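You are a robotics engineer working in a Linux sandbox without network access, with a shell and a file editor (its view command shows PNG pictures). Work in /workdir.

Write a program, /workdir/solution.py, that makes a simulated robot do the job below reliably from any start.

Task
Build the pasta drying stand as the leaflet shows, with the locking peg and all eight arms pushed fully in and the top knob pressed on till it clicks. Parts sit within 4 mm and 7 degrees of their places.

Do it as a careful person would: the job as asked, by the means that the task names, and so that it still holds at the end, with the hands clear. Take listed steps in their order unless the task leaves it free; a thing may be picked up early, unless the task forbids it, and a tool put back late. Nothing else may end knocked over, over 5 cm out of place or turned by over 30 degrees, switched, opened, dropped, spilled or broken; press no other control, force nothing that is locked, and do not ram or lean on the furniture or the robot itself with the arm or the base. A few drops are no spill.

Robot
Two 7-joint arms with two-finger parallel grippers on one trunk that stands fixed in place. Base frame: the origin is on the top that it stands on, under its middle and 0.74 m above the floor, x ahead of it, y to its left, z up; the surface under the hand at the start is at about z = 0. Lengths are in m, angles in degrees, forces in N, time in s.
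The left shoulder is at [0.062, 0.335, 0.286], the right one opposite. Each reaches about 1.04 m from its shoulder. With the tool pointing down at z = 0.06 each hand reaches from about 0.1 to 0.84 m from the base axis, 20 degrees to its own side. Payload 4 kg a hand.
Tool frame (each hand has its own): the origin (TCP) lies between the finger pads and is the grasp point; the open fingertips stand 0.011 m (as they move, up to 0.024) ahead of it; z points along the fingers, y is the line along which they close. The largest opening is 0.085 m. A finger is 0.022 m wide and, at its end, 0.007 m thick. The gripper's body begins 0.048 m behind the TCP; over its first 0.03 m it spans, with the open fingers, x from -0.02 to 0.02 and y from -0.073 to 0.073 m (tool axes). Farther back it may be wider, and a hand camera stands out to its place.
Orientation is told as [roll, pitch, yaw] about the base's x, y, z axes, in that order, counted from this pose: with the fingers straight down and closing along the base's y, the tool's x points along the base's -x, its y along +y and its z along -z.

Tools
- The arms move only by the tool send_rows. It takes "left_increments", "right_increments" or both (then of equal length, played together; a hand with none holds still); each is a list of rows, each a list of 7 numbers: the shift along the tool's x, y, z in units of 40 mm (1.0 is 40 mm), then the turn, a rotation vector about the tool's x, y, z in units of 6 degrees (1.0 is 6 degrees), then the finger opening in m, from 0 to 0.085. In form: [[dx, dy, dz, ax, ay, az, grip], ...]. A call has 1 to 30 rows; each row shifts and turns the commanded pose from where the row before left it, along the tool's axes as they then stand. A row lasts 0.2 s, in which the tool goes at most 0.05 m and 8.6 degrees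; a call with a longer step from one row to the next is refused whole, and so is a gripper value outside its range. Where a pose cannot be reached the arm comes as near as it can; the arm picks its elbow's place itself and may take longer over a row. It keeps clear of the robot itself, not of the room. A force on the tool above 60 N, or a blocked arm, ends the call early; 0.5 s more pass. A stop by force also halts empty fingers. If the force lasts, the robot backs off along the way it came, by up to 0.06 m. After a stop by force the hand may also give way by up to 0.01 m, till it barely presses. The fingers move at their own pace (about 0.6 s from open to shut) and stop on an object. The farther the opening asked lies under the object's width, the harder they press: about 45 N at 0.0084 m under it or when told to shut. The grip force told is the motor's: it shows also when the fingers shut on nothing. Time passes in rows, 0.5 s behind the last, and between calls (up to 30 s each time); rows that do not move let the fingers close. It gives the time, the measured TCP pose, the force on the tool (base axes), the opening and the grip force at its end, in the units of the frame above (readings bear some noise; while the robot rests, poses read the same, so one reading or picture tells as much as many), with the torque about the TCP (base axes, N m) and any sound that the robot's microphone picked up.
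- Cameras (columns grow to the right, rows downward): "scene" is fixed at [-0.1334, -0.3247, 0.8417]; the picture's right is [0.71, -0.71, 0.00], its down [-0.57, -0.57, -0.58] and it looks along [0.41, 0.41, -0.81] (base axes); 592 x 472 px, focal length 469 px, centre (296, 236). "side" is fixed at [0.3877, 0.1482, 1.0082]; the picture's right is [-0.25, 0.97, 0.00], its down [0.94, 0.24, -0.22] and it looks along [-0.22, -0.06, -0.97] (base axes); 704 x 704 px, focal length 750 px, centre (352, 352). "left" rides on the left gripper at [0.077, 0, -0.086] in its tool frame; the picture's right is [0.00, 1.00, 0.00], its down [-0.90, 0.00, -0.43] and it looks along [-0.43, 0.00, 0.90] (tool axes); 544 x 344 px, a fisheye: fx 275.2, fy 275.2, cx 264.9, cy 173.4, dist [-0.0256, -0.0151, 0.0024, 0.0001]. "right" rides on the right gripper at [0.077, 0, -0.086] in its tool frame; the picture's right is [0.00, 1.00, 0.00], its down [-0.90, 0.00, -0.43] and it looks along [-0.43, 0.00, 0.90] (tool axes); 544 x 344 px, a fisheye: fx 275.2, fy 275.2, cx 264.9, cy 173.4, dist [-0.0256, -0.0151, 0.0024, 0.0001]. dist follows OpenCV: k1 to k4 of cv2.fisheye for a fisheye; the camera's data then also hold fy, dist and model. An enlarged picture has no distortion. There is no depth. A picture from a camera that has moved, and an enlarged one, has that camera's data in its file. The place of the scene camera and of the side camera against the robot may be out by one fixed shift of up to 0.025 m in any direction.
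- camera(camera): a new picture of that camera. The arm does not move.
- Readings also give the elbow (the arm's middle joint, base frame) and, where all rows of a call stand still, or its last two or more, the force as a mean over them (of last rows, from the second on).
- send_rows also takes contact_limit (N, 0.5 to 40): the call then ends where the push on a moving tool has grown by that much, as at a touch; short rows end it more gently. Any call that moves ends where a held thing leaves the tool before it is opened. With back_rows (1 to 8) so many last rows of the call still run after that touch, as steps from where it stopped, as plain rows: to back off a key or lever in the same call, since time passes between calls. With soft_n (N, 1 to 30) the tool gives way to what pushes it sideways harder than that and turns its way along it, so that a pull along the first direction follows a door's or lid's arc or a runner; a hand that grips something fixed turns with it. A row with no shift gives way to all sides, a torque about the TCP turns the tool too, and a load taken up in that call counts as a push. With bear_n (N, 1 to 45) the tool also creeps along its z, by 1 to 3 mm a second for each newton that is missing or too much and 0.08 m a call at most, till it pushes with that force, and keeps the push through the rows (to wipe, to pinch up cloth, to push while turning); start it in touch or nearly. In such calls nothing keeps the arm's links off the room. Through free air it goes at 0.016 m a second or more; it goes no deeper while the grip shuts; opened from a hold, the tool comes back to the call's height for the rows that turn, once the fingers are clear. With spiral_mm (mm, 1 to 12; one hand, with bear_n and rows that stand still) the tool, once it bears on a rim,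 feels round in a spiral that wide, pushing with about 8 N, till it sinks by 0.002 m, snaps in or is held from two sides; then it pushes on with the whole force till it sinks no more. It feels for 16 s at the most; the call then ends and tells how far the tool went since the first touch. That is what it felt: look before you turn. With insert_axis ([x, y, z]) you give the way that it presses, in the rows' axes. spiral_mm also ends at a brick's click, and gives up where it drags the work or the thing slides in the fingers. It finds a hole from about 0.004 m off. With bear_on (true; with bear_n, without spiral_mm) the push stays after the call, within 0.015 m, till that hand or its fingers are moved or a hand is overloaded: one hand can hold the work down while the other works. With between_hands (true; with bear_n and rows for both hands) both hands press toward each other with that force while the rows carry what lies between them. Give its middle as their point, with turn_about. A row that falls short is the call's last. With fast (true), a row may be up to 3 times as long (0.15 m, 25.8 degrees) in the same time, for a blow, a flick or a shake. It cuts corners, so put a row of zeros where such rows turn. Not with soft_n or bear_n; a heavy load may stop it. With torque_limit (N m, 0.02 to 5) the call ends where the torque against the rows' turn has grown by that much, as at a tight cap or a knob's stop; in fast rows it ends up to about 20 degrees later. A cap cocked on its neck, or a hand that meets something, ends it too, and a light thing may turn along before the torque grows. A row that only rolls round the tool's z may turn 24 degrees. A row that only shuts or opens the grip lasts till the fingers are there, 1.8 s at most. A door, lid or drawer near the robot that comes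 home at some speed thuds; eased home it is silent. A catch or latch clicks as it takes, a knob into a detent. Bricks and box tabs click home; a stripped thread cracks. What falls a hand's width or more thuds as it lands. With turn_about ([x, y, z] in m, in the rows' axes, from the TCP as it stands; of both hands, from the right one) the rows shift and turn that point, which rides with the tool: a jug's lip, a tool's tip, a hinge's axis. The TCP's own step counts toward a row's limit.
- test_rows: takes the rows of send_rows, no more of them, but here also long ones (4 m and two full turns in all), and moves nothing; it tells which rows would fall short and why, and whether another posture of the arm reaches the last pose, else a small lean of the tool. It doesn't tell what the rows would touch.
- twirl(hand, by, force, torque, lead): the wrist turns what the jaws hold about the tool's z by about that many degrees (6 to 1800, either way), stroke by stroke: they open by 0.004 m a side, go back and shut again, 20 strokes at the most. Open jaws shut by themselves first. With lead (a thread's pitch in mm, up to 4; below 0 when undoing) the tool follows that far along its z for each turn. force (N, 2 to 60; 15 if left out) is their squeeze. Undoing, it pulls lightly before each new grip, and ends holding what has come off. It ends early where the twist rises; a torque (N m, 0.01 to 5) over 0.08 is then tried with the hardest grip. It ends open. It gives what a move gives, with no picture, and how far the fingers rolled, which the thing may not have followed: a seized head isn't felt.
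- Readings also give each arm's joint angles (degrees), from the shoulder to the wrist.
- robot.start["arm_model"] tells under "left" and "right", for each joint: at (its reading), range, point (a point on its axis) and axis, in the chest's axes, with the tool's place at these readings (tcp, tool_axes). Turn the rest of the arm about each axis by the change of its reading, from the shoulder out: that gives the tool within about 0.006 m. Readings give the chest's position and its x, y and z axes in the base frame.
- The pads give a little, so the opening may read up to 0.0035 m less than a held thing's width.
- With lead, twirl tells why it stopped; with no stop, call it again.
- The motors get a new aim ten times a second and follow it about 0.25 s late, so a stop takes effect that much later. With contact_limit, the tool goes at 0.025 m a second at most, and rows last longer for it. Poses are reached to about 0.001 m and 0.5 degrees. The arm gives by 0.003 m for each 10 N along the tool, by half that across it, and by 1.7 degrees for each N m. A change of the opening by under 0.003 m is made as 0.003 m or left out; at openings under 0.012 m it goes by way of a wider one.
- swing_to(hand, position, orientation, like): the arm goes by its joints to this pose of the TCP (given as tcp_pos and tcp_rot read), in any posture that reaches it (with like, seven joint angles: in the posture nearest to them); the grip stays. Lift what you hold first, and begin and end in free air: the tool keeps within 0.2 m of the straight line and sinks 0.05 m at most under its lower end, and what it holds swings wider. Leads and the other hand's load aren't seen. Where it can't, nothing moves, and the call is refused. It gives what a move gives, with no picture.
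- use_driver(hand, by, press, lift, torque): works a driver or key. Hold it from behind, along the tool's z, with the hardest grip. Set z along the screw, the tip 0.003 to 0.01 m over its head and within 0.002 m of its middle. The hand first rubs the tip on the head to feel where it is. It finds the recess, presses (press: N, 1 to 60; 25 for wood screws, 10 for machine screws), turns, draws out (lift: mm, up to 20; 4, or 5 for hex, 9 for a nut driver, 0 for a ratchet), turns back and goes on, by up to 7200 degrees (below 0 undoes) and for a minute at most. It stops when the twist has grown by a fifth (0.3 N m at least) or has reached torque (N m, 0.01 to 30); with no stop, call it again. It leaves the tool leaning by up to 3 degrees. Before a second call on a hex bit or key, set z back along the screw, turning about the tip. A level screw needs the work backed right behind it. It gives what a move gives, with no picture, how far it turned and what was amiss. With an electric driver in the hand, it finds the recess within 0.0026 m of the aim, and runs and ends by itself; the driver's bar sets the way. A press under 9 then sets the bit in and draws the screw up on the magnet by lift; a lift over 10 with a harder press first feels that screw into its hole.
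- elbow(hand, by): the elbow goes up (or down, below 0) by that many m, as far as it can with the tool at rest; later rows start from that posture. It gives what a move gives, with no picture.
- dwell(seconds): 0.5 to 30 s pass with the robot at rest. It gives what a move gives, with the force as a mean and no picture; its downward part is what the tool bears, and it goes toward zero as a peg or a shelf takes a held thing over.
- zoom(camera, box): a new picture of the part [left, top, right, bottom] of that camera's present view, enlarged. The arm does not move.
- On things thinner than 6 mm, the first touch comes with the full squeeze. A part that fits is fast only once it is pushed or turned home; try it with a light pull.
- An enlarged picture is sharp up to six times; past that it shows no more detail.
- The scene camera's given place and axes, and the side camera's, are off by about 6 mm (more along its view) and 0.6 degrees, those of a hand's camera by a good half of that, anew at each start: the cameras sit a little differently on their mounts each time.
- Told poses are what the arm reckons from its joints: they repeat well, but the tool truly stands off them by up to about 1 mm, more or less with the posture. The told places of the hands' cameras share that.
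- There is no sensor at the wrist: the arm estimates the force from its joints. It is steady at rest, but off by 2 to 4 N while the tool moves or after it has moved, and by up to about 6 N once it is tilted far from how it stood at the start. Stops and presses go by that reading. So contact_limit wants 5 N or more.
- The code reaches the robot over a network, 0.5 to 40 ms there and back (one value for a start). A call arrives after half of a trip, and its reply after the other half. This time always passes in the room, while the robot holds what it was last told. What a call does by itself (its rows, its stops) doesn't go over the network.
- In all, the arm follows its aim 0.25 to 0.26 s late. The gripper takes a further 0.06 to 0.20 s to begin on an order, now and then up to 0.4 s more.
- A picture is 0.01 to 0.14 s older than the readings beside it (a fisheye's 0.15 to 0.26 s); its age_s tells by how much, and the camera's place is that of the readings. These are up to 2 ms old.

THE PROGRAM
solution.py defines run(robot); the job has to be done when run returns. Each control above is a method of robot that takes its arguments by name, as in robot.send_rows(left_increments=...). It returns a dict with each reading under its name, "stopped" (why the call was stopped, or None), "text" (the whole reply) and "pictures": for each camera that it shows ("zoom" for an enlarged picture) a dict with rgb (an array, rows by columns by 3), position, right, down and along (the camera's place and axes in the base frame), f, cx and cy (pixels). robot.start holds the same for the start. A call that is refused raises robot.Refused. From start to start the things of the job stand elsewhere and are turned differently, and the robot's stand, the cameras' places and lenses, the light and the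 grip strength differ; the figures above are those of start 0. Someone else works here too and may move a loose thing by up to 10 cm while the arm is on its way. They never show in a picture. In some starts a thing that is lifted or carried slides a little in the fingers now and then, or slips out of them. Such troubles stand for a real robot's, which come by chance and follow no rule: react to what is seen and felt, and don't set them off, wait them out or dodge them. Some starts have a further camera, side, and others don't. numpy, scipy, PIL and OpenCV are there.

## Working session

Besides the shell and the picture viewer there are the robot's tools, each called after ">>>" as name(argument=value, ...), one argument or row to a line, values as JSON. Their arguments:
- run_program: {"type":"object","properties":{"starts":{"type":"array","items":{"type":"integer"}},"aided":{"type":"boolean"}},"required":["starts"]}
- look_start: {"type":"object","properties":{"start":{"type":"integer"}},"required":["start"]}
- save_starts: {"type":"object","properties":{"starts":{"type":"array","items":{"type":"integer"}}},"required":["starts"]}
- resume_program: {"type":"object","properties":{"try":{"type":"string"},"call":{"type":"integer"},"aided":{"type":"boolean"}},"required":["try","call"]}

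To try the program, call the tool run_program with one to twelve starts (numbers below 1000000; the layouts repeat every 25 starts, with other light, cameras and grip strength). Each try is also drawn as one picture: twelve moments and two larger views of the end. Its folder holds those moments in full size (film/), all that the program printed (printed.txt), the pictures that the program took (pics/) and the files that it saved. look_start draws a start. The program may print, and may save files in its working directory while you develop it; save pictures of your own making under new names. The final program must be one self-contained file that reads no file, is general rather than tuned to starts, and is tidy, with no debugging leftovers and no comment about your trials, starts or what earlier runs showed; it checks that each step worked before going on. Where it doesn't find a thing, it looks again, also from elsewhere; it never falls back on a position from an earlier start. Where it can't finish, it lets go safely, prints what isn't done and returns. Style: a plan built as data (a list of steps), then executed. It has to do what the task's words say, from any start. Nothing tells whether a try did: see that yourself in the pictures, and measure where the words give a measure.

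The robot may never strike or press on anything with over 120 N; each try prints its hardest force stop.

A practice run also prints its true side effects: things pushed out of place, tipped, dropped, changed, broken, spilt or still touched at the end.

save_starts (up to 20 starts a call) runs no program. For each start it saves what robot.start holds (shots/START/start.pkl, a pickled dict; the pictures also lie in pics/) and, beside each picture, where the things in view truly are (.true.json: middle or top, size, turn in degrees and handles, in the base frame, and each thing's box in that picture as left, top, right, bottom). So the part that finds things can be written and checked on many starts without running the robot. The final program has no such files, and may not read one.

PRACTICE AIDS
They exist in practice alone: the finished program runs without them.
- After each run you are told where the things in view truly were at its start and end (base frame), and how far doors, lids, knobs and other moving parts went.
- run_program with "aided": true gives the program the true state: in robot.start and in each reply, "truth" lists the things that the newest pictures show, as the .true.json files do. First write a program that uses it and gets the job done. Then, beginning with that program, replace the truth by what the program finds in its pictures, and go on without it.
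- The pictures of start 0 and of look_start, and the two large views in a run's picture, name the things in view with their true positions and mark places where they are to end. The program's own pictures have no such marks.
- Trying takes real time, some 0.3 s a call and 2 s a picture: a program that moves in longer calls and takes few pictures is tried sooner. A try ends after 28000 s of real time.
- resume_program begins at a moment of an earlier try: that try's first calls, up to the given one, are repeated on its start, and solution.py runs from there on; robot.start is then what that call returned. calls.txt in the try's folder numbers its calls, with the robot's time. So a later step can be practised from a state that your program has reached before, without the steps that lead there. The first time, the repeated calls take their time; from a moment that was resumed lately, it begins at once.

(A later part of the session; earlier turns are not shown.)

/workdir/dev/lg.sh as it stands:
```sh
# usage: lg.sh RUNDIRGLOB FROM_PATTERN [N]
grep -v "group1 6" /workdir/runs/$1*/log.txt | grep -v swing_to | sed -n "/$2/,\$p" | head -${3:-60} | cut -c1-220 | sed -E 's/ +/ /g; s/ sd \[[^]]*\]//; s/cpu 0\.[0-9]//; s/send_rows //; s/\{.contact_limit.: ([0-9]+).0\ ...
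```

```bash
cd /workdir && cat src/j_build.py
```

```text
# ---------------------------------------------------------------- taking parts and putting them down

TOUCH = 8.0


class Handler(Planner):
    """Takes things up and sets them down."""

    def fetch(self, step):
        """Takes up a part for the step, by way of a better spot on the table if need be."""
        for _ in range(3):
            choice, stopover = self.plan(step)
            self.pick_up(choice)
            if stopover is None:
                return
            self.set_down(stopover)
        raise Trouble(f"the {step.kind.name} cannot be taken the right way")

    def make_room(self, step):
        """Moves the step's part aside now if the growing stand would put it out of reach."""
        choice, stopover = self.plan(step)
        choice.grasp.thing.meant = step
        if stopover is not None:
            self.pick_up(choice)
            self.set_down(stopover)

    def pick_up(self, choice):
        self.take(choice.grasp, choice.tool)
        arm = self.held.arm
        self.move(arm, straight(arm.pose, shift(z=LIFT) @ arm.pose, 0.005))

    def take(self, grasp, tool):
        """Closes the fingers on a thing, after a last look from just before it."""
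        arm, thing, grip = grasp.arm, grasp.thing, grasp.grip
        self.tried.append(grasp)
        self.open(arm, grip.opening)
        self.travel(arm, backed(tool))
        if not self.refine(thing, self.close_up(arm, thing), loosely(thing, 3, 4)):
            thing.lost = True
            raise Trouble(f"the {thing.kind.name} is not where it was")
        thing.pose = nearest_alike(thing.kind, thing.pose, tool @ grasp.hold)
        tool = self.off_the_table(thing.pose @ inverse(grasp.hold), grip)
        self.steer(arm, backed(tool), backed(tool, 0.035), stages=1)
        self.move(arm, straight(arm.pose, tool, 0.005) + [tool], contact_limit=TOUCH + 4)
        if apart(arm.pose, tool)[0] < 0.004:
            self.open(arm, 0.0)
        if abs(arm.read("opening") / MM - grip.width + 0.5) > 3.5:
            thing.lost = True
            self.draw_back(arm, grip)
            raise Trouble(f"the fingers missed the {thing.kind.name}")
        hold = inverse(arm.pose) @ thing.pose
        self.held = Grasp(arm, thing, grip, frame(hold[:3, 3] * (1, 0, 1), grasp.hold[:3, :3]))

    @staticmethod
    def off_the_table(tool, grip):
        lowest = min(jaws(opening).at(tool).corners()[..., 2].min() for opening in (grip.width * MM, grip.opening))
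        return shift(z=max(0, 0.0012 - lowest)) @ tool

    def inspect_hold(self):
        """Measures how the part now lies in the fingers."""
        arm, thing = self.held.arm, self.held.thing
        views = self.close_up(arm, thing) + self.zoom(arm, thing.pose[:3, 3], 0.03)
        pads = arm.pose @ shift(z=self.held.grip.back * MM)
        if not any(self.refine(thing, views, spread((slide, 0.6, slide), (0.5, 1.3 * slide, 0.7), thing.pose, pads))
                   for slide in (3, 8)):
            raise Trouble(f"the {thing.kind.name} is not seen in the fingers")
        self.held.hold = inverse(arm.pose) @ thing.pose

    def set_down(self, pose):
        """Leaves the held thing at rest at a pose."""
        arm, thing = self.held.arm, self.held.thing
        way = self.working_at(Place(thing.kind, shift(z=LET_GO) @ pose, self.boxes()), self.held)
        if not way.grasp:
            raise Trouble(f"the {thing.kind.name} cannot be set down")
        self.travel(arm, shift(z=LIFT) @ way.tool)
        with contextlib.suppress(Trouble):
            self.inspect_hold()
        pose = nearest_alike(thing.kind, pose, thing.pose)
        tool = self.off_the_table(pose @ inverse(self.held.hold), self.held.grip)
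        self.move(arm, straight(arm.pose, shift(z=0.02) @ tool, 0.01))
        self.move(arm, straight(arm.pose, tool, 0.003) + [tool], contact_limit=TOUCH)
        thing.pose = pose
        self.release()

    def put_aside(self):
        """Sets the held thing down wherever that goes best."""
        thing, around = self.held.thing, self.boxes()
        ways = [(self.working_at(Place(thing.kind, shift(z=LET_GO) @ pose, around), self.held).cost, pose)
                for pose in self.spots(thing, around)]
        if not ways:
            raise Trouble(f"there is no free spot for the {thing.kind.name}")
        self.set_down(min(ways, key=lambda way: way[0])[1])

    def release(self):
        arm, grip, self.held = self.held.arm, self.held.grip, None
        self.draw_back(arm, grip)

    def draw_back(self, arm, grip):
        self.open(arm, grip.opening)
        self.move(arm, straight(arm.pose, backed(arm.pose), 0.01))


# ---------------------------------------------------------------- fitting

ENTRY, HOME = 0.007, 0.0012
NUDGES = [(0, 0), (0, 0), (1.2, 0), (-1.2, 0), (0, 1.2), (0, -1.2)]
OVERSHOOT = 0.004


class Builder(Handler):
    """Fits the parts and checks that they are home."""

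    def settle(self):
        """Puts the stand's parts back on the heights that their fits give them."""
        base = self.stand["base"]
        self.shift_stand(levelled(base.pose) @ inverse(base.pose))
        for thing in self.stand.values():
            if thing.step and not thing.kind.round:
                seat = self.seat(thing.step)
                thing.pose = seat @ levelled(inverse(seat) @ thing.pose)

    def shift_stand(self, motion):
        for thing in self.stand.values():
            thing.pose = motion @ thing.pose

    def stand_motion(self, arm, tipping):
        """How the stand as a whole has moved, as seen from where the arm is; None if it is not seen."""
        parts = [thing for thing in self.stand.values() if not thing.kind.round]
        whole = Thing(Kind("stand", together(parts)), parts[0].pose)
        prior = loosely(whole, 3, 2) + spread(tipping, (tipping, tipping, 0))
        pose, _, support = measure(self.close_up(arm, whole), whole.kind.shape, whole.pose, prior, self.cover(*parts))
        return pose @ inverse(whole.pose) if support > AGREED else None

    def mouth(self, step):
        return carry(self.seat(step), (0, 0, step.depth * MM))

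    def sight(self, arm, step):
        """Measures the stand, and then the step's host, from where the arm is; tells whether it saw the stand."""
        self.settle()
        motion = self.stand_motion(arm, 0)
        if motion is not None:
            self.shift_stand(motion)
            host = self.stand[step.host]
            if step.name not in self.stand or step.level:
                self.refine(host, self.zoom(arm, self.mouth(step), 0.06 if step.level else 0.04), loosely(host, 1, 1))
        return motion is not None

    def find_stand(self):
        """Follows the stand to where it has been moved."""
        parts = list(self.stand.values())
        whole, before = Thing(Kind("stand", together(parts)), parts[0].pose), parts[0].pose
        for thing in parts:
            self.things.remove(thing)
        try:
            self.unexplored = whole.boxes.grown(0.03)
            self.relocate(whole)
            self.shift_stand(whole.pose @ inverse(before))
        finally:
            self.things, self.unexplored = parts + self.things, Boxes()

    def aim(self, step, out, nudge=(0, 0)):
        """The tool's pose with the held part a distance out of its seat."""
        seat = self.seat(step) @ shift(nudge[0] * MM, nudge[1] * MM, out)
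        return nearest_alike(step.kind, seat, self.held.thing.pose) @ inverse(self.held.hold)

    def offset(self, step, thing):
        """Where the part's end is, from its seat; the last figure tells how far it stands out."""
        return carry(inverse(self.seat(step)), nearest_alike(step.kind, thing.pose, self.seat(step))[:3, 3])

    def bring(self, step):
        """Carries the held part to just before its place, and measures that place on the way."""
        arm = self.held.arm
        tool = self.working_at(self.place_of(step), self.held).tool
        if tool is None:
            raise Trouble(f"the {step.kind.name} cannot be fitted as it is held")
        self.approach(self.stand[step.host], self.mouth(step), [tool], [arm])
        if not self.sight(arm, step):
            self.find_stand()
            raise Trouble("the stand was not where it had been")
        self.travel(arm, self.aim(step, step.depth * MM + HOVER + 0.004))

    def insert(self, step):
        """Gets the held part's end into its place, and tries again after a new look where it does not go in."""
        arm, depth = self.held.arm, step.depth * MM
        for nudge in NUDGES:
            self.bring(step)
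            self.inspect_hold()
            self.steer(arm, self.aim(step, depth + HOVER + 0.004, nudge), self.aim(step, depth + 0.002, nudge))
            self.push(step, depth - ENTRY, nudge)
            if self.offset(step, self.held.thing)[2] < depth - ENTRY / 2 and not (step.level and self.gave_way(step)):
                return
            self.move(arm, straight(arm.pose, self.aim(step, depth + HOVER, nudge), 0.002))
        raise Trouble(f"the {step.kind.name} does not go in")

    def gave_way(self, step):
        """Whether the stand is being pushed over by a rod that has missed its hole."""
        motion, mouth = self.stand_motion(self.held.arm, 2), self.mouth(step)
        return motion is None or (mouth - carry(motion, mouth)) @ self.seat(step)[:3, 2] > ENTRY / 2

    def push(self, step, out, nudge=(0, 0)):
        """Pushes gently till the held part stands a distance out of its seat, or is stopped."""
        arm, goal = self.held.arm, self.aim(step, out, nudge)
        self.move(arm, straight(arm.pose, goal, 0.002) + [goal], contact_limit=TOUCH)

    def drive_home(self, step):
        """Pushes the held part all the way in and lets go."""
        self.push(step, -OVERSHOOT if step.level else -0.0015)
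        thing = self.stand[step.name] = self.held.thing
        out = max(0, self.offset(step, thing)[2])
        thing.step, thing.pose = step, self.seat(step) @ shift(z=out)
        self.release()

    def look_over(self, step):
        """How far the fitted part stands out of its seat."""
        thing = self.stand[step.name]
        arm = min(self.arms, key=lambda arm: np.linalg.norm(arm.pose[:3, 3] - thing.middle))
        prior = spread((1, 1, 3 if step.level else 1), 2.5 if step.level else 1, thing.pose, self.seat(step))
        for afar in (np.linalg.norm(arm.pose[:3, 3] - thing.middle) > 0.2 or arm.parked, True):
            if afar:
                outward = heading(self.seat(step) @ turn("y", 90))
                arm = self.approach(thing, thing.middle, [pointing_down((0, 0, 0), outward + yaw) for yaw in (0, 45, -45)])
            if self.sight(arm, step) and self.refine(thing, self.close_up(arm, thing), prior):
                return self.offset(step, thing)[2]
        del self.stand[step.name]
        thing.step, thing.lost = None, True
        raise Trouble(f"the {step.name} is not in its place")

    def push_again(self, step):
        """Takes a fitted part anew and pushes it on."""
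        thing = self.stand[step.name]
        ways = self.ways_at(Place(step.kind, thing.pose, self.boxes(thing), frame(self.seat(step)[:3, 2] * -0.005)))
        if not ways:
            raise Trouble(f"the {step.name} cannot be taken again")
        ways[0].grasp.thing = thing
        self.take(ways[0].grasp, ways[0].tool)
        self.inspect_hold()
        self.move(self.held.arm, [self.aim(step, self.offset(step, thing)[2])] * 2)
        self.drive_home(step)

    def press(self, step):
        """Presses a part down with the shut fingertips till it clicks."""
        thing = self.stand[step.name]
        arm = min(self.arms, key=lambda arm: np.linalg.norm(arm.pose[:3, 3] - thing.middle))
        top = carry(thing.pose, 2 * thing.kind.shape.middle)
        touch = pointing_down(top, heading(arm.pose @ DOWN)) @ shift(z=-fingertip(0))
        self.open(arm, 0.0)
        self.travel(arm, backed(touch, 0.02))
        self.steer(arm, backed(touch, 0.02), backed(touch, 0.004), stages=2)
        for force in (15, 30, 45):
            self.move(arm, [arm.pose] * 10, bear_n=force)
            if "click" in self.readings["text"]:
                break
        self.move(arm, straight(arm.pose, backed(arm.pose), 0.01))

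    def fit(self, step):
        """Brings a step about, from whatever state an earlier attempt has left."""
        if step.name not in self.stand:
            if not self.held:
                self.fetch(step)
            self.insert(step)
            self.drive_home(step)
        if step.clicks:
            self.press(step)
        for _ in range(3):
            if self.look_over(step) < (HOME if step.level else 0.003):
                return
            self.push_again(step)
        raise Trouble(f"the {step.name} is not fully home")

    def park(self):
        for arm in sorted(self.arms, key=lambda arm: arm.parked):
            if not self.holds(arm):
                self.go(arm, PARKED[arm.name])
                self.open(arm, WIDE)


# ---------------------------------------------------------------- the job

ATTEMPTS = 6
PLAN = [
    ("raise the hands", Builder.rise),
    ("find the base", Builder.find_base),
    *((f"calibrate the {name} camera", Builder.calibrate, name) for name in HANDS),
    ("find the parts", Builder.find_parts),
    *((f"keep the {name} within reach", Builder.make_room, STEPS[name])
      for name in ("top knob", "upper hub", "short post", "lower hub")),
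    *((f"fit the {step.name}", Builder.fit, step) for step in STEPS.values()),
    *((f"check the {step.name}", Builder.fit, step) for step in STEPS.values() if step.level),
    ("take the hands away", Builder.park)]


def carry_out(builder, task, action, *arguments):
    """Tries a task till it is done, setting right between the attempts what went wrong; tells whether it is."""
    builder.tried = []
    for _ in range(ATTEMPTS):
        try:
            if builder.held:
                builder.put_aside()
            for thing in builder.things:
                if thing.lost:
                    builder.relocate(thing)
            action(builder, *arguments)
            return True
        except (Trouble, builder.robot.Refused) as trouble:
            print(f"{task}: {trouble}")
    return False


def run(robot):
    builder = Builder(robot)
    for done, task in enumerate(PLAN):
        if not carry_out(builder, *task):
            carry_out(builder, *PLAN[-1])
            print("not done: " + "; ".join(name for name, *_ in PLAN[done:-1]))
            return
    print("the stand is built")
```

```bash
cd /workdir && cat src/a_geom.py src/b_boxes.py src/c_shapes.py src/c_z_parts.py
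```

```text
"""Builds the pasta drying stand with two arms, guided by the hand cameras."""
import contextlib
import functools
import itertools
from dataclasses import dataclass, field

import cv2
import numpy as np
from scipy.linalg import block_diag
from scipy.spatial.transform import Rotation

MM = 0.001
HANDS = ("left", "right")


class Trouble(Exception):
    """A step did not go as it should."""


# ---------------------------------------------------------------- poses

def frame(position=(0, 0, 0), rotation=None):
    pose = np.eye(4)
    pose[:3, 3] = position
    if rotation is not None:
        pose[:3, :3] = rotation
    return pose


def shift(x=0.0, y=0.0, z=0.0):
    return frame((x, y, z))


def turn(axis, degrees):
    i, j = {"x": (1, 2), "y": (2, 0), "z": (0, 1)}[axis]
    cos, sin = np.cos(np.radians(degrees)), np.sin(np.radians(degrees))
    pose = np.eye(4)
    pose[i, i], pose[i, j], pose[j, i], pose[j, j] = cos, -sin, sin, cos
    return pose


def inverse(pose):
    return np.linalg.inv(pose)


def carry(pose, points):
    return np.asarray(points, float) @ pose[:3, :3].T + pose[:3, 3]


def from_twist(twist):
    return frame(twist[:3], cv2.Rodrigues(np.array(twist[3:], float))[0])


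def to_twist(pose):
    return np.r_[pose[:3, 3], Rotation.from_matrix(pose[:3, :3]).as_rotvec()]


def apart(a, b):
    """The distance (m) and the angle (degrees) between two poses."""
    twist = to_twist(inverse(a) @ b)
    return np.linalg.norm(twist[:3]), np.degrees(np.linalg.norm(twist[3:]))


def heading(pose):
    return np.degrees(np.arctan2(pose[1, 0], pose[0, 0]))


def wrap(degrees, period=360):
    return (degrees + period / 2) % period - period / 2


def unit(vectors):
    return vectors / np.maximum(np.linalg.norm(vectors, axis=-1, keepdims=True), 1e-12)


def standing(x, y, yaw=0.0, z=0.0):
    return shift(x, y, z) @ turn("z", yaw)


def levelled(pose):
    return standing(*pose[:2, 3], heading(pose))


DOWN = turn("y", 180)


def pointing_down(position, yaw, pitch=0.0):
    """A tool pose; a positive pitch leans the wrist away from the camera's side."""
    return frame(position) @ turn("z", yaw) @ turn("y", pitch) @ DOWN


# ---------------------------------------------------------------- boxes, for clearance and for sight lines

class Boxes:
    """Oriented boxes, each a pose and three half sizes."""

    def __init__(self, poses=(), halves=()):
        self.poses, self.halves = np.reshape(poses, (-1, 4, 4)), np.reshape(halves, (-1, 3))

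    @staticmethod
    def spanning(*spans):
        """Boxes from (x from, x to, y from, y to, z from, z to) in mm."""
        ends = np.reshape(spans, (-1, 3, 2)) * MM
        return Boxes([frame(middle) for middle in ends.mean(2)], np.abs(np.diff(ends)) / 2)

    @staticmethod
    def beam(start, end, radius):
        along = unit(end - start)
        across = unit(np.cross(along, [1e-6, 0, 1]))
        return Boxes(frame((start + end) / 2, np.c_[across, np.cross(along, across), along]),
                     (radius, radius, np.linalg.norm(end - start) / 2 + radius / 2))

    def __add__(self, other):
        return Boxes(np.r_[self.poses, other.poses], np.r_[self.halves, other.halves])

    def __getitem__(self, index):
        return Boxes(self.poses[index], self.halves[index])

    def at(self, pose):
        return Boxes(pose @ self.poses, self.halves)

    def grown(self, margin):
        return Boxes(self.poses, self.halves + margin)

    def corners(self):
        signs = np.array(list(itertools.product((-1, 1), repeat=3)))
        return (signs * self.halves[:, None]) @ self.poses[:, :3, :3].transpose(0, 2, 1) + self.poses[:, None, :3, 3]

    def gap(self, other, enough=0.06):
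        """The least distance to other boxes by separating axes; below zero where they overlap."""
        offsets = other.poses[None, :, :3, 3] - self.poses[:, None, :3, 3]
        rough = np.abs(np.einsum("nmi,mij->nmj", offsets, other.poses[:, :3, :3])) - other.halves
        mine, theirs = np.nonzero(rough.max(2) - np.linalg.norm(self.halves, axis=1)[:, None] < enough)
        if not len(mine):
            return enough
        a, b = self.poses[mine, :3, :3].transpose(0, 2, 1), other.poses[theirs, :3, :3].transpose(0, 2, 1)
        axes = np.concatenate([a, b, unit(np.cross(a[:, :, None], b[:, None]).reshape(-1, 9, 3))], axis=1)
        spans = np.concatenate([a * self.halves[mine, :, None], b * other.halves[theirs, :, None]], axis=1)
        gaps = np.abs(axes @ offsets[mine, theirs, :, None])[..., 0] - np.abs(axes @ spans.transpose(0, 2, 1)).sum(2)
        return min(enough, np.where(np.abs(axes).sum(2) > 0.5, gaps, -1).max(1).min())

    def crossed(self, points, eye):
        """For each box and point: whether the box lies between the point and the eye."""
        rotations, middles = self.poses[:, :3, :3], self.poses[:, None, :3, 3]
        start = (points - middles) @ rotations
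        rate = (eye - middles) @ rotations - start
        rate[np.abs(rate) < 1e-12] = 1e-12
        reach = np.sign(rate) * (self.halves[:, None] - 0.0004)
        enter, leave = ((-reach - start) / rate).max(2), ((reach - start) / rate).min(2)
        return np.maximum(enter, 0) < np.minimum(leave, 1)


WRIST = Boxes.spanning((-37, 37, -37, 37, -260, -100), (-55, -29, -19, 19, -125, -83), (40, 103, -22, 22, -122, -84),
                       (38, 86, -46, 46, -170, -137), (-45, 45, -45, 45, -355, -260))


def fingertip(opening):
    """How far the fingertips stand ahead of the grasp point."""
    return np.interp(opening, (0, 0.03, 0.06, 0.085), (0.0245, 0.0238, 0.019, 0.011))


@functools.lru_cache(maxsize=None)
def jaws(opening):
    """The fingers and the palm in the tool's frame."""
    half, tip = opening / MM / 2, fingertip(opening) / MM
    finger = np.array([(-11, 11, half, half + 7, tip - 40, tip), (-11, 11, half + 7, half + 14, tip - 42, tip - 6),
                       (-19, 19, half, half + 35, -55, tip - 41)])
    return Boxes.spanning(*finger, *finger * (1, 1, -1, -1, 1, 1), (-19, 19, -74, 74, -100, -48))


# ---------------------------------------------------------------- solids
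# Each has a pose on its part, a colour, a box round it, points of its skin with their normals,
# and edges(eye): points on the edges seen from an eye, with the edges' directions.

class Block:
    """A box with rounded edges, standing on the origin of its pose. Sizes in mm."""

    def __init__(self, size, colour, pose=np.eye(4), bevel=0.6):
        half, self.bevel = np.array(size) * MM / 2, bevel * MM
        self.pose, self.colour, self.box = pose @ shift(z=half[2]), colour, Boxes(np.eye(4), half)
        samples, skin, axes = [], [], np.eye(3)
        for axis, a, b in itertools.product(range(3), (-1, 1), (-1, 1)):
            one, two = a * axes[(axis + 1) % 3], b * axes[(axis + 2) % 3]
            for t in np.linspace(-0.85, 0.85, int(np.clip(half[axis] / 0.002, 5, 20))):
                samples.append(((one + two) * (half - self.bevel) + axes[axis] * t * half, axes[axis], one, two))
            for t in np.linspace(-0.7, 0.7, 2 + int(half[axis] / 0.025)):
                skin += [((normal + axes[axis] * t) * half + other * np.maximum(half - 0.003, 0), normal)
                         for normal, other in ((one, two), (two, one)) if np.abs(normal) @ half > 0.002]
        self.samples, self.skin = np.swapaxes(samples, 0, 1), np.swapaxes(skin, 0, 1)

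    def edges(self, eye):
        points, along, first, second = self.samples
        sight = unit(eye - points)
        one, two = (first * sight).sum(1) > 0.02, (second * sight).sum(1) > 0.02
        outward = unit(np.cross(along, sight))
        outward *= np.sign((outward * (first + second)).sum(1))[:, None]
        outward[one & two] = unit(first + second)[one & two]
        return (points + self.bevel * outward)[one | two], along[one | two]


class Turned:
    """A convex solid of revolution about the z of its pose, from (radius, height) pairs in mm."""

    def __init__(self, profile, colour, pose=np.eye(4)):
        self.pose, self.colour, self.profile = pose, colour, np.array(profile, float) * MM
        radius, low, high = self.profile[:, 0].max(), self.profile[0, 1], self.profile[-1, 1]
        self.box = Boxes(shift(z=(low + high) / 2), (radius, radius, (high - low) / 2))
        step = np.diff(self.profile, axis=0)
        self.slopes = np.r_[[[0, -1]], unit(np.c_[step[:, 1], -step[:, 0]]), [[0, 1]]]
        angles = np.linspace(0, 2 * np.pi, 24, endpoint=False)
        self.spokes = np.c_[np.cos(angles), np.sin(angles), 0 * angles]
        skin = [((0, 0, low), (0, 0, -1)), ((0, 0, high), (0, 0, 1))] * 2
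        for height in np.linspace(low + 0.004, high - 0.004, 2 + int((high - low) / 0.03)):
            skin += [(spoke * np.interp(height, *self.profile.T[::-1]) + (0, 0, height), spoke)
                     for spoke in self.spokes[::3]]
        self.skin = np.swapaxes(skin, 0, 1)

    def edges(self, eye):
        points, along = [], []
        for k, (radius, height) in enumerate(self.profile):
            ring = self.spokes * radius + [0, 0, height]
            below, above = (((self.spokes * slope[0] + [0, 0, slope[1]]) * (eye - ring)).sum(1) > 0
                            for slope in self.slopes[k:k + 2])
            seen = below | above if k in (0, len(self.profile) - 1) else below ^ above
            points.append(ring[seen])
            along.append(np.cross([0, 0, 1], self.spokes[seen]))
        for slope, low, high in zip(self.slopes[1:-1], self.profile, self.profile[1:]):
            cos = (low[0] - slope[1] * (eye[2] - low[1]) / slope[0]) / max(np.hypot(*eye[:2]), 1e-6)
            if high[1] - low[1] < 0.004 or abs(cos) >= 1:
                continue
            count = int(np.clip((high[1] - low[1]) / 0.003, 3, 30))
            radius, height = np.linspace(low, high, count + 2)[1:-1].T
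            for angle in np.arctan2(eye[1], eye[0]) + np.arccos(cos) * np.array([-1, 1]):
                spoke = np.array([np.cos(angle), np.sin(angle), 0])
                points.append(np.outer(radius, spoke) + np.outer(height, [0, 0, 1]))
                along.append(np.tile(spoke * -slope[1] + [0, 0, slope[0]], (count, 1)))
        return np.concatenate(points), np.concatenate(along)


class Mouth:
    """The rim of a round or square hole that opens toward the z of its pose. Width in mm."""

    colour, box, skin = None, Boxes(), np.empty((2, 0, 3))

    def __init__(self, width, pose, square=False):
        self.pose = pose
        angles = np.repeat(np.arange(4) * np.pi / 2, 5) if square else np.arange(16) * np.pi / 8
        spokes = np.c_[np.cos(angles), np.sin(angles), 0 * angles]
        self.along = np.cross([0, 0, 1], spokes)
        aside = np.tile(np.linspace(-0.75, 0.75, 5), 4)[:, None] if square else 0
        self.points = (spokes + aside * self.along) * width * MM / 2

    def edges(self, eye):
        seen = unit(eye - self.points)[:, 2] > 0.25
        return self.points[seen], self.along[seen]


class Shape:
    """Solids that belong together, each with its pose in the shape's frame."""

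    def __init__(self, *solids, members=()):
        self.solids = [(solid, solid.pose) for solid in solids]
        self.solids += [(solid, pose @ inner) for shape, pose in members for solid, inner in shape.solids]
        self.boxes = sum((solid.box.at(pose) for solid, pose in self.solids), Boxes())
        self.owners = np.array([k for k, (solid, _) in enumerate(self.solids) if solid.colour is not None])
        corners = self.boxes.corners().reshape(-1, 3)
        self.middle = (corners.min(0) + corners.max(0)) / 2
        self.radius = np.linalg.norm(corners - self.middle, axis=1).max()

    def edges(self, eye):
        """Points and directions of the edges that the shape does not hide from the eye itself."""
        found = []
        for k, (solid, pose) in enumerate(self.solids):
            points, along = solid.edges(carry(inverse(pose), eye))
            found.append((carry(pose, points), along @ pose[:3, :3].T, np.full(len(points), k)))
        points, along, owners = map(np.concatenate, zip(*found))
        seen = ~(self.boxes.crossed(points, eye) & (self.owners[:, None] != owners)).any(0)
        return points[seen], along[seen]

    def flanks(self, rest):
        """For the shape at rest: points just inside and just outside its flanks, and their colours."""
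        inside, outside, colours = [], [], []
        for solid, pose in self.solids:
            points, normals = carry(rest @ pose, solid.skin[0]), solid.skin[1] @ (rest @ pose)[:3, :3].T
            upright, normals = np.abs(normals[:, 2]) < 0.92, unit(normals * (1, 1, 0))
            reach = max(0.004, 0.04 * self.radius) if solid.colour == WHITE else 0.004
            inside += list((points - 0.7 * reach * normals)[upright])
            outside += list((points + 1.1 * reach * normals)[upright])
            colours += [solid.colour] * upright.sum()
        return np.array(inside), np.array(outside), np.array(colours)


# ---------------------------------------------------------------- the parts
# A part's z runs up from the end that goes in first; x is square to its faces.

GREEN, WHITE, BEECH, WALNUT, RED, BLUE = range(6)


def up(height):
    return shift(z=height * MM)


def sideways(yaw, distance, height):
    """A frame whose z points outward, level, at a distance from the axis (mm)."""
    return turn("z", yaw) @ shift(distance * MM, 0, height * MM) @ turn("y", 90)


def lying(height, middle, roll=0, slope=0):
    """A part on its side, its axis at a height (mm) and its point at `middle` (mm) over the origin."""
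    return up(height) @ turn("y", 90 - slope) @ up(-middle) @ turn("z", roll)


def turns(count):
    return [turn("z", 360 * k / count) for k in range(count)]


@dataclass
class Grip:
    """The pads close round the point at `height` on the axis, with the grasp point `back` behind it.

    The part is `width` thick there and the fingers open by `spare` more (all mm). A lean of 0 comes
    from the part's top, one of 90 from its side; the first lean is the best.
    """

    height: float
    back: float
    width: float
    spare: float
    leans: tuple
    yaws: tuple = (0,)

    @property
    def opening(self):
        return (self.width + self.spare) * MM

    def holds(self):
        """Each way to take this grip, as the part's pose in the tool's frame, with what speaks against it."""
        return [(inverse(turn("z", yaw) @ up(self.height) @ turn("y", lean) @ DOWN @ up(-self.back)),
                 abs(lean - self.leans[0]) / 60) for lean in self.leans for yaw in self.yaws]


@dataclass(eq=False)
class Kind:
    """A sort of thing: its shape, its ways to rest on the table, its grips and the turns that leave it alike."""

    name: str
    shape: Shape
    rests: list = field(default_factory=lambda: [np.eye(4)])
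    grips: tuple = ()
    alike: list = field(default_factory=lambda: turns(1))

    @property
    def round(self):
        return len(self.alike) > 8


CUP = shift(-0.052, -0.040)
UPRIGHT = (0, -15, 15, -30, 30, -45, 45)
ASLANT = (45, -45, 60, -60, 75, 90, 135)
ACROSS = (90, 80, 100, 70, 110, 60, 120, 50)

BASE = Kind("marble base", Shape(
    Block((150, 150, 21), WHITE, up(3), bevel=3), Block((18, 18, 44), WHITE, up(24), bevel=0.8),
    Turned([(9.3, 24), (9.3, 47), (8.3, 48)], BEECH, CUP), Mouth(10.8, CUP @ up(48)), Mouth(8.6, sideways(0, 9, 53))))
WAND = Kind(
    "noodle wand", Shape(Turned([(5, 0), (5, 79)], WALNUT), Turned([(7.2, 79), (7.2, 109), (5.6, 112)], BLUE)),
    [lying(5.9, 56, slope=1.6), up(6)],
    (Grip(96, 10, 14.4, 18, UPRIGHT), Grip(90, 22, 14.4, 14, ASLANT)), turns(24))
TALL_POST = Kind(
    "tall post", Shape(Block((38, 38, 125), BEECH), Block((16, 16, 48), BEECH, up(125)),
                       *(Mouth(9.4, sideways(yaw, 19, 29)) for yaw in (0, 180))),
    [np.eye(4), lying(19, 80), lying(19, 80, roll=90)],
    (Grip(149, 6, 16, 20, UPRIGHT, (0, 90)), Grip(85, 14, 38, 20, ASLANT, (0, 90))), turns(2))
SHORT_POST = Kind(
    "short post", Shape(Block((34, 34, 46), BEECH), Block((16, 16, 27), BEECH, up(46) @ turn("z", 45)),
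                        Turned([(5, 73), (5, 84.8), (3.8, 86)], BEECH)),
    [np.eye(4), lying(17, 35)],
    (Grip(34, 12, 34, 18, UPRIGHT), Grip(28, 15, 34, 18, ASLANT)), turns(4))
HUB = Kind(
    "hub", Shape(Block((58, 58, 28), WALNUT), Mouth(17, up(28), square=True), Mouth(17, DOWN, square=True),
                 *(Mouth(10.4, sideways(yaw, 29, 14)) for yaw in (0, 90, 180, 270))),
    [np.eye(4), lying(29, 14)],
    (Grip(18, 10, 58, 20, UPRIGHT), Grip(16, 10, 58, 10, UPRIGHT + ASLANT)),
    turns(4) + [pose @ up(28) @ DOWN for pose in turns(4)])
KNOB = Kind(
    "top knob", Shape(Turned([(14.2, 0), (14.2, 20), (6, 28)], RED)),
    [np.eye(4), lying(14.2, 12), up(28) @ DOWN],
    (Grip(13, 14, 28.4, 18, (0,)), Grip(13, 18, 28.4, 12, UPRIGHT + ASLANT)), turns(24))
ARM = Kind(
    "drying arm", Shape(Turned([(3.5, 0), (5, 1.6), (5, 129)], BEECH),
                        Turned([(5, 129), (7.2, 132.6), (7.2, 138), (4.3, 141)], RED)),
    [lying(6.1, 70.5, slope=0.9), lying(20.5, 70.5)],
    tuple(Grip(72, back, 10, 9, ACROSS) for back in (16, 20, 22)), turns(24))
PEG = Kind(
    "locking peg", Shape(Turned([(2.7, 0), (4, 1.5), (4, 25)], WALNUT), Turned([(4.8, 25), (4.8, 92)], WALNUT),
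                         Turned([(4.8, 92), (8.3, 97), (8.3, 102), (6, 104)], WALNUT)),
    [lying(6.2, 52, slope=2.4), lying(20.5, 52)],
    tuple(Grip(56, back, 9.6, 9, ACROSS) for back in (16, 20, 22)), turns(24))
WAND_BLOCK = Kind("wand's block", Shape(Block((48, 48, 30), WALNUT)))
RACK = Kind("rack", Shape(
    Block((86, 290, 6), WALNUT), *(Block((8, 290, 10), WALNUT, shift(x, 0, 0.006)) for x in (-0.025, 0.025))))
LEAFLET = Kind("leaflet", Shape(Block((3, 420, 297), WHITE, shift(-0.063) @ turn("y", 25))))

# What stands on the table besides the base, in the order in which it is sought. Things that
# stand together at first form a group, each with its pose in it.
GROUPS = [
    [(LEAFLET, np.eye(4))],
    [(RACK, np.eye(4)), (PEG, shift(y=-0.128) @ turn("z", 180) @ lying(20.5, 52)),
     *((ARM, shift(y=0.032 * k - 0.096) @ turn("z", 180) @ lying(20.5, 70.5)) for k in range(8))],
    [(WAND_BLOCK, np.eye(4)), (WAND, up(6))],
    *([(kind, np.eye(4))] for kind in (TALL_POST, KNOB, SHORT_POST, HUB, HUB))]


# ---------------------------------------------------------------- the plan

@dataclass(eq=False)
class Step:
    """Fits a part of a kind at `seat` on the part of an earlier step, by pushing it `depth` mm along its axis."""

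    name: str
    kind: Kind
    host: str
    seat: np.ndarray
    depth: float
    clicks: bool = False

    @property
    def level(self):
        return abs(self.seat[2, 2]) < 0.5


STEPS = {step.name: step for step in [
    Step("wand", WAND, "base", CUP @ up(24), 24),
    Step("tall post", TALL_POST, "base", up(24), 44),
    Step("locking peg", PEG, "tall post", sideways(0, -6, 29), 25),
    Step("lower hub", HUB, "tall post", up(125), 48),
    *(Step(f"lower arm {k + 1}", ARM, "lower hub", sideways(90 * k, 8.5, 14), 20.5) for k in range(4)),
    Step("short post", SHORT_POST, "tall post", up(153), 20),
    Step("upper hub", HUB, "short post", up(46) @ turn("z", 45), 27),
    *(Step(f"upper arm {k + 1}", ARM, "upper hub", sideways(90 * k, 8.5, 14), 20.5) for k in range(4)),
    Step("top knob", KNOB, "short post", up(74), 12, clicks=True)]}
```

```bash
cd /workdir && sh dev/lg.sh 018 "=====" 110
```

```text
182 ===== fit the lower arm 1
182 plan ('lower arm 1', 'left', ([280., -136., 20.]), 'grip', 0, 'tilt 0', 'cost 0.8', None) cpu 2.1
184 NEW KEYS {"right joints allow a turn about the tool's z of": [110.0, -310.0]}
187 drying arm 1 sup 0.69 d [-0.2 -1. 0.4] [-0.2 -0.3 0. ] err [-0. 0.2 0.1] tilt 0
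189 left cl12 [0.2782, -0.1362, 0.0362] F [-2.3, 1.0, 0.3] op 0.0192 
193 group16 1 sup 0.61 d [0.3 0.4 -0.7] [0.2 -0.5 -0.4] 
194 hub 1 sup 0.71 d [-0.1 -0.1 -0.3] [0. 0.3 0.3] err [-0.4 0.8 -1.1] tilt 0
197 drying arm 2 sup 0.60 d [-0.2 0.3 0.1] [0.1 0. 0. ] err [0. 0.5 -0.5] tilt 0
201 left cl8 [0.2844, 0.047, 0.1786] F [-1.2, 0.6, 0.7] op 0.0096 
202 group16 1 sup 0.67 d [1.9 -0.2 0.1] [0. -0.8 0.5] 
202 gave_way ('lower arm 1', False_) 
202 OVERSHOOT 0.003
203 left cl8 [0.2921, 0.0584, 0.1792] F [-5.2, -3.6, 3.4] op 0.0096 
206 group16 1 sup 0.68 d [-1. -0.7 -0.5] [0.1 0.4 0.3] 
207 hub 1 sup 0.70 d [-0.5 0.2 0. ] [0. 0. 0.1] err [0.1 0.3 -0.5] tilt 0
208 drying arm 1 sup 0.74 d [-0.2 0.7 1.6] [-0. 2.1 -0. ] err [-0. 0.9 -0.2] tilt 4
208 look_over ('lower arm 1', ([0.24, 0.51, 2.23]), 'yaw 0.3') 
210 drying arm 1 sup 0.78 d [-0.1 0. 0.1] [-0. 0. -0.] err [-0. 0.8 -0.2] tilt 4
212 left cl12 [0.2916, 0.0571, 0.1745] F [-1.1, -0.2, 0.7] op 0.0192 
215 drying arm 2 sup 0.68 d [0.2 -0.4 -0.2] [0. -0.4 -0. ] err [0.5 0.7 -0.5] tilt 3
216 OVERSHOOT 0.005
217 left cl8 [0.2938, 0.0617, 0.1787] F [-5.6, -6.7, 0.7] op 0.0096 
219 push_again ('lower arm 1', '') cpu 1.3
220 group16 1 sup 0.70 d [0.6 0.3 -0.3] [0.1 0.3 -0.7] 
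221 hub 1 sup 0.71 d [-0.2 -0.1 -0. ] [0.1 0. 0.4] err [0.1 -0. -0.3] tilt 0
222 drying arm 1 sup 0.80 d [0.1 -0.4 1.7] [-0.9 2.5 0. ] err [-0.2 0.1 -0.9] tilt 3
222 look_over ('lower arm 1', ([0.08, -0.31, 1.93]), 'yaw 0.7') 
224 drying arm 1 sup 0.67 d [0.1 0.3 0.4] [0.1 -0.1 0. ] err [-0.3 -0.3 -0.9] tilt 3
226 left cl12 [0.2894, 0.0546, 0.1786] F [-1.6, 0.4, -0.1] op 0.0192 
229 drying arm 2 sup 0.61 d [2.5 0.3 0. ] [0. -0.7 0. ] err [-0.6 -0.3 0.7] tilt 3
230 OVERSHOOT 0.007
231 NEW KEYS {'stopped in row 6 (left hand)': "the force on the tool changed by as much as was asked; the commanded pose now lies on the row's line, as far along as the tool got"}
231 left cl8 [0.2915, 0.0582, 0.1822] F [-2.9, -1.1, 0.9] op 0.0096 stopped in row 6 (left hand): the force on the tool changed by as much as was asked; the commanded pose now lies
233 push_again ('lower arm 1', '') cpu 1.3
234 group16 1 sup 0.68 d [-0.6 -0.4 -0.7] [0. 0.5 0.6] 
235 hub 1 sup 0.74 d [-0.4 0.3 -0.3] [-0. -0. -0.3] err [0.2 0.4 -0.9] tilt 0
236 drying arm 1 sup 0.73 d [-0.1 0.2 2. ] [0.5 1.9 0. ] err [0.5 0.2 -0.7] tilt 3
236 look_over ('lower arm 1', ([-0.33, -0.03, 2.38]), 'yaw 0.4') 
238 drying arm 1 sup 0.67 d [0.4 0.3 0. ] [0.2 0.2 0. ] err [0.5 0.2 -1.3] tilt 3
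240 left cl12 [0.2881, 0.0531, 0.1742] F [-2.2, -0.2, 0.6] op 0.0192 
243 drying arm 2 sup 0.61 d [3.5 -0.3 -0.3] [-0.3 -2. -0. ] err [0.7 0.5 0.8] tilt 3
244 OVERSHOOT 0.004
245 left cl8 [0.2908, 0.0563, 0.178] F [-3.7, -3.1, 6.2] op 0.0096 
247 push_again ('lower arm 1', '') cpu 1.3
247 TROUBLE the lower arm 1 is not fully home
248 group16 1 sup 0.68 d [-0.1 0.5 -0.5] [0.1 0.6 0.1] 
249 hub 1 sup 0.67 d [-0.3 -0.4 -0.3] [-0. -0.1 0. ] err [-0.7 0.7 -0.8] tilt 0
250 drying arm 1 sup 0.58 d [0.3 -0.4 -0.6] [0.1 2.2 0. ] err [1.2 2.6 -1.5] tilt 3
250 look_over ('lower arm 1', ([0.3 , 0.01, -0.24]), 'yaw 0.4') 
250 ===== fit the lower arm 2
250 plan ('lower arm 2', 'left', ([281., -168., 20.]), 'grip', 0, 'tilt 0', 'cost 0.7', None) cpu 2.0
252 drying arm 1 sup 0.64 d [-0.1 -1.1 0.4] [-0.3 -0.4 0. ] err [-0.1 0.2 0.1] tilt 0
254 left cl12 [0.2794, -0.1679, 0.0375] F [-0.7, 0.4, 1.3] op 0.0192 
258 group16 1 sup 0.65 d [0.9 0.4 -0.5] [0. 0.6 0.6] 
259 hub 1 sup 0.75 d [0.3 -0. 0.4] [0. -0.1 -0.5] err [-0.8 -0.6 -0.1] tilt 0
262 drying arm 2 sup 0.60 d [0.2 0.8 0.5] [0.3 0.4 -0. ] err [0.1 -0.9 0.7] tilt 0
266 left cl8 [0.4186, 0.0789, 0.1799] F [3.9, -3.0, 0.0] op 0.0096 
269 group16 1 sup 0.62 d [-0.1 -0.3 -0.2] [0.1 0.4 -0.3] 
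270 hub 1 sup 0.74 d [0.2 -0.1 -0.2] [-0.1 -0. 0.3] err [-0. -0.2 -0.4] tilt 0
273 drying arm 2 sup 0.59 d [-0.5 0.2 -0.6] [0.1 -0.6 0. ] err [-0.8 0.2 -0.3] tilt 1
277 left cl8 [0.4134, 0.0776, 0.18] F [-2.0, 0.2, 0.0] op 0.0096 
278 group16 1 sup 0.60 d [-0.2 -0.4 1.1] [-3.4 1.5 -0.3] 
278 gave_way ('lower arm 2', False_) 
278 OVERSHOOT 0.004
279 left cl8 [0.4003, 0.0848, 0.1804] F [2.5, -2.6, -0.7] op 0.0096 
282 group16 1 sup 0.60 d [0.1 0.4 -0.1] [-0.3 0.4 0.1] 
283 hub 1 sup 0.65 d [0. -0.7 -0.5] [0. -0. -0.5] err [-0.6 -0.5 -0.6] tilt 0
284 drying arm 1 sup 0.79 d [0.1 -0.1 1.3] [0.2 2.4 -0. ] err [-0.5 0.2 -0.9] tilt 3
284 look_over ('lower arm 2', ([-0.17, 0.01, 2.04]), 'yaw -0.3') 
285 NEW KEYS {"right joints allow a turn about the tool's z of": [110.0, -310.0]}
287 NEW KEYS {"right joints allow a turn about the tool's z of": [130.0, -290.0]}
288 drying arm 1 sup 0.64 d [0.2 -0.3 -0.3] [0.3 0.1 0. ] err [-1.1 -0.2 -1.2] tilt 3
289 NEW KEYS {"right joints allow a turn about the tool's z of": [130.0, -290.0]}
290 NEW KEYS {"right joints allow a turn about the tool's z of": [130.0, -300.0]}
290 right cl12 [0.4051, 0.0812, 0.1744] F [-1.7, -0.1, -0.7] op 0.0195 
291 NEW KEYS {"right joints allow a turn about the tool's z of": [130.0, -300.0]}
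293 drying arm 2 sup 0.66 d [-3.4 -0. -0.2] [0. 0.4 -0. ] err [-1.3 0.1 -3.1] tilt 3
294 NEW KEYS {"right joints allow a turn about the tool's z of": [130.0, -300.0]}
294 OVERSHOOT 0.004
295 NEW KEYS {"right joints allow a turn about the tool's z of": [130.0, -300.0]}
295 right cl8 [0.4014, 0.0835, 0.1806] F [1.6, -1.1, -2.3] op 0.0096 
296 NEW KEYS {"right joints allow a turn about the tool's z of": [130.0, -300.0]}
297 NEW KEYS {"right joints allow a turn about the tool's z of": [130.0, -290.0]}
297 push_again ('lower arm 2', '') cpu 1.0
298 group16 1 sup 0.56 d [-0.3 -0.5 -0.2] [-0.4 0.4 -0. ] 
299 hub 1 sup 0.62 d [-0.2 -0.3 -0.7] [0.1 -0. -0.3] err [-0.7 0.2 -0.8] tilt 0
300 drying arm 1 sup 0.68 d [0.4 -0.2 2.1] [-0.8 1.8 0. ] err [-0.1 -0.2 -0.7] tilt 3
300 look_over ('lower arm 2', ([0.17, -0.34, 2.49]), 'yaw -0.5') 
301 NEW KEYS {"right joints allow a turn about the tool's z of": [130.0, -290.0]}
302 drying arm 1 sup 0.64 d [0.2 0.1 0. ] [0.1 0.1 0. ] err [-0.1 -0.1 -1. ] tilt 3
303 NEW KEYS {"right joints allow a turn about the tool's z of": [130.0, -290.0]}
304 NEW KEYS {"right joints allow a turn about the tool's z of": [130.0, -300.0]}
304 right cl12 [0.4052, 0.0829, 0.1794] F [-2.1, 0.4, -1.2] op 0.0192 
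305 NEW KEYS {"right joints allow a turn about the tool's z of": [130.0, -300.0]}
307 drying arm 2 sup 0.69 d [-2.3 -0.2 -0.3] [-0. -0. 0.] err [-1.3 0.3 -3.2] tilt 3
308 NEW KEYS {"right joints allow a turn about the tool's z of": [130.0, -300.0]}
308 OVERSHOOT 0.004
309 NEW KEYS {"right joints allow a turn about the tool's z of": [130.0, -300.0]}
309 right cl8 [0.4008, 0.0843, 0.185] F [-0.1, -0.8, -1.5] op 0.0096 
310 NEW KEYS {"right joints allow a turn about the tool's z of": [130.0, -300.0]}
311 NEW KEYS {"right joints allow a turn about the tool's z of": [130.0, -290.0]}
311 push_again ('lower arm 2', '') 
312 group16 1 sup 0.54 d [0.7 0.5 0.2] [-0.3 0.3 -0. ] 
313 hub 1 sup 0.58 d [-0.7 -0.3 -0.9] [0.1 -0.1 0. ] err [-0.7 0.3 -0.7] tilt 0
314 drying arm 1 sup 0.71 d [0.3 0.4 2.2] [-0.8 2.3 0. ] err [-0.3 -0.3 -0.8] tilt 3
314 look_over ('lower arm 2', ([0.08, -0.28, 2.54]), 'yaw -0.5') 
315 NEW KEYS {"right joints allow a turn about the tool's z of": [130.0, -300.0]}
316 drying arm 1 sup 0.74 d [0.4 -0.2 -0.7] [-0.1 -0.1 -0. ] err [-1. -0.1 -1.2] tilt 3
317 NEW KEYS {"right joints allow a turn about the tool's z of": [130.0, -300.0]}
318 NEW KEYS {"right joints allow a turn about the tool's z of": [130.0, -300.0]}
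```

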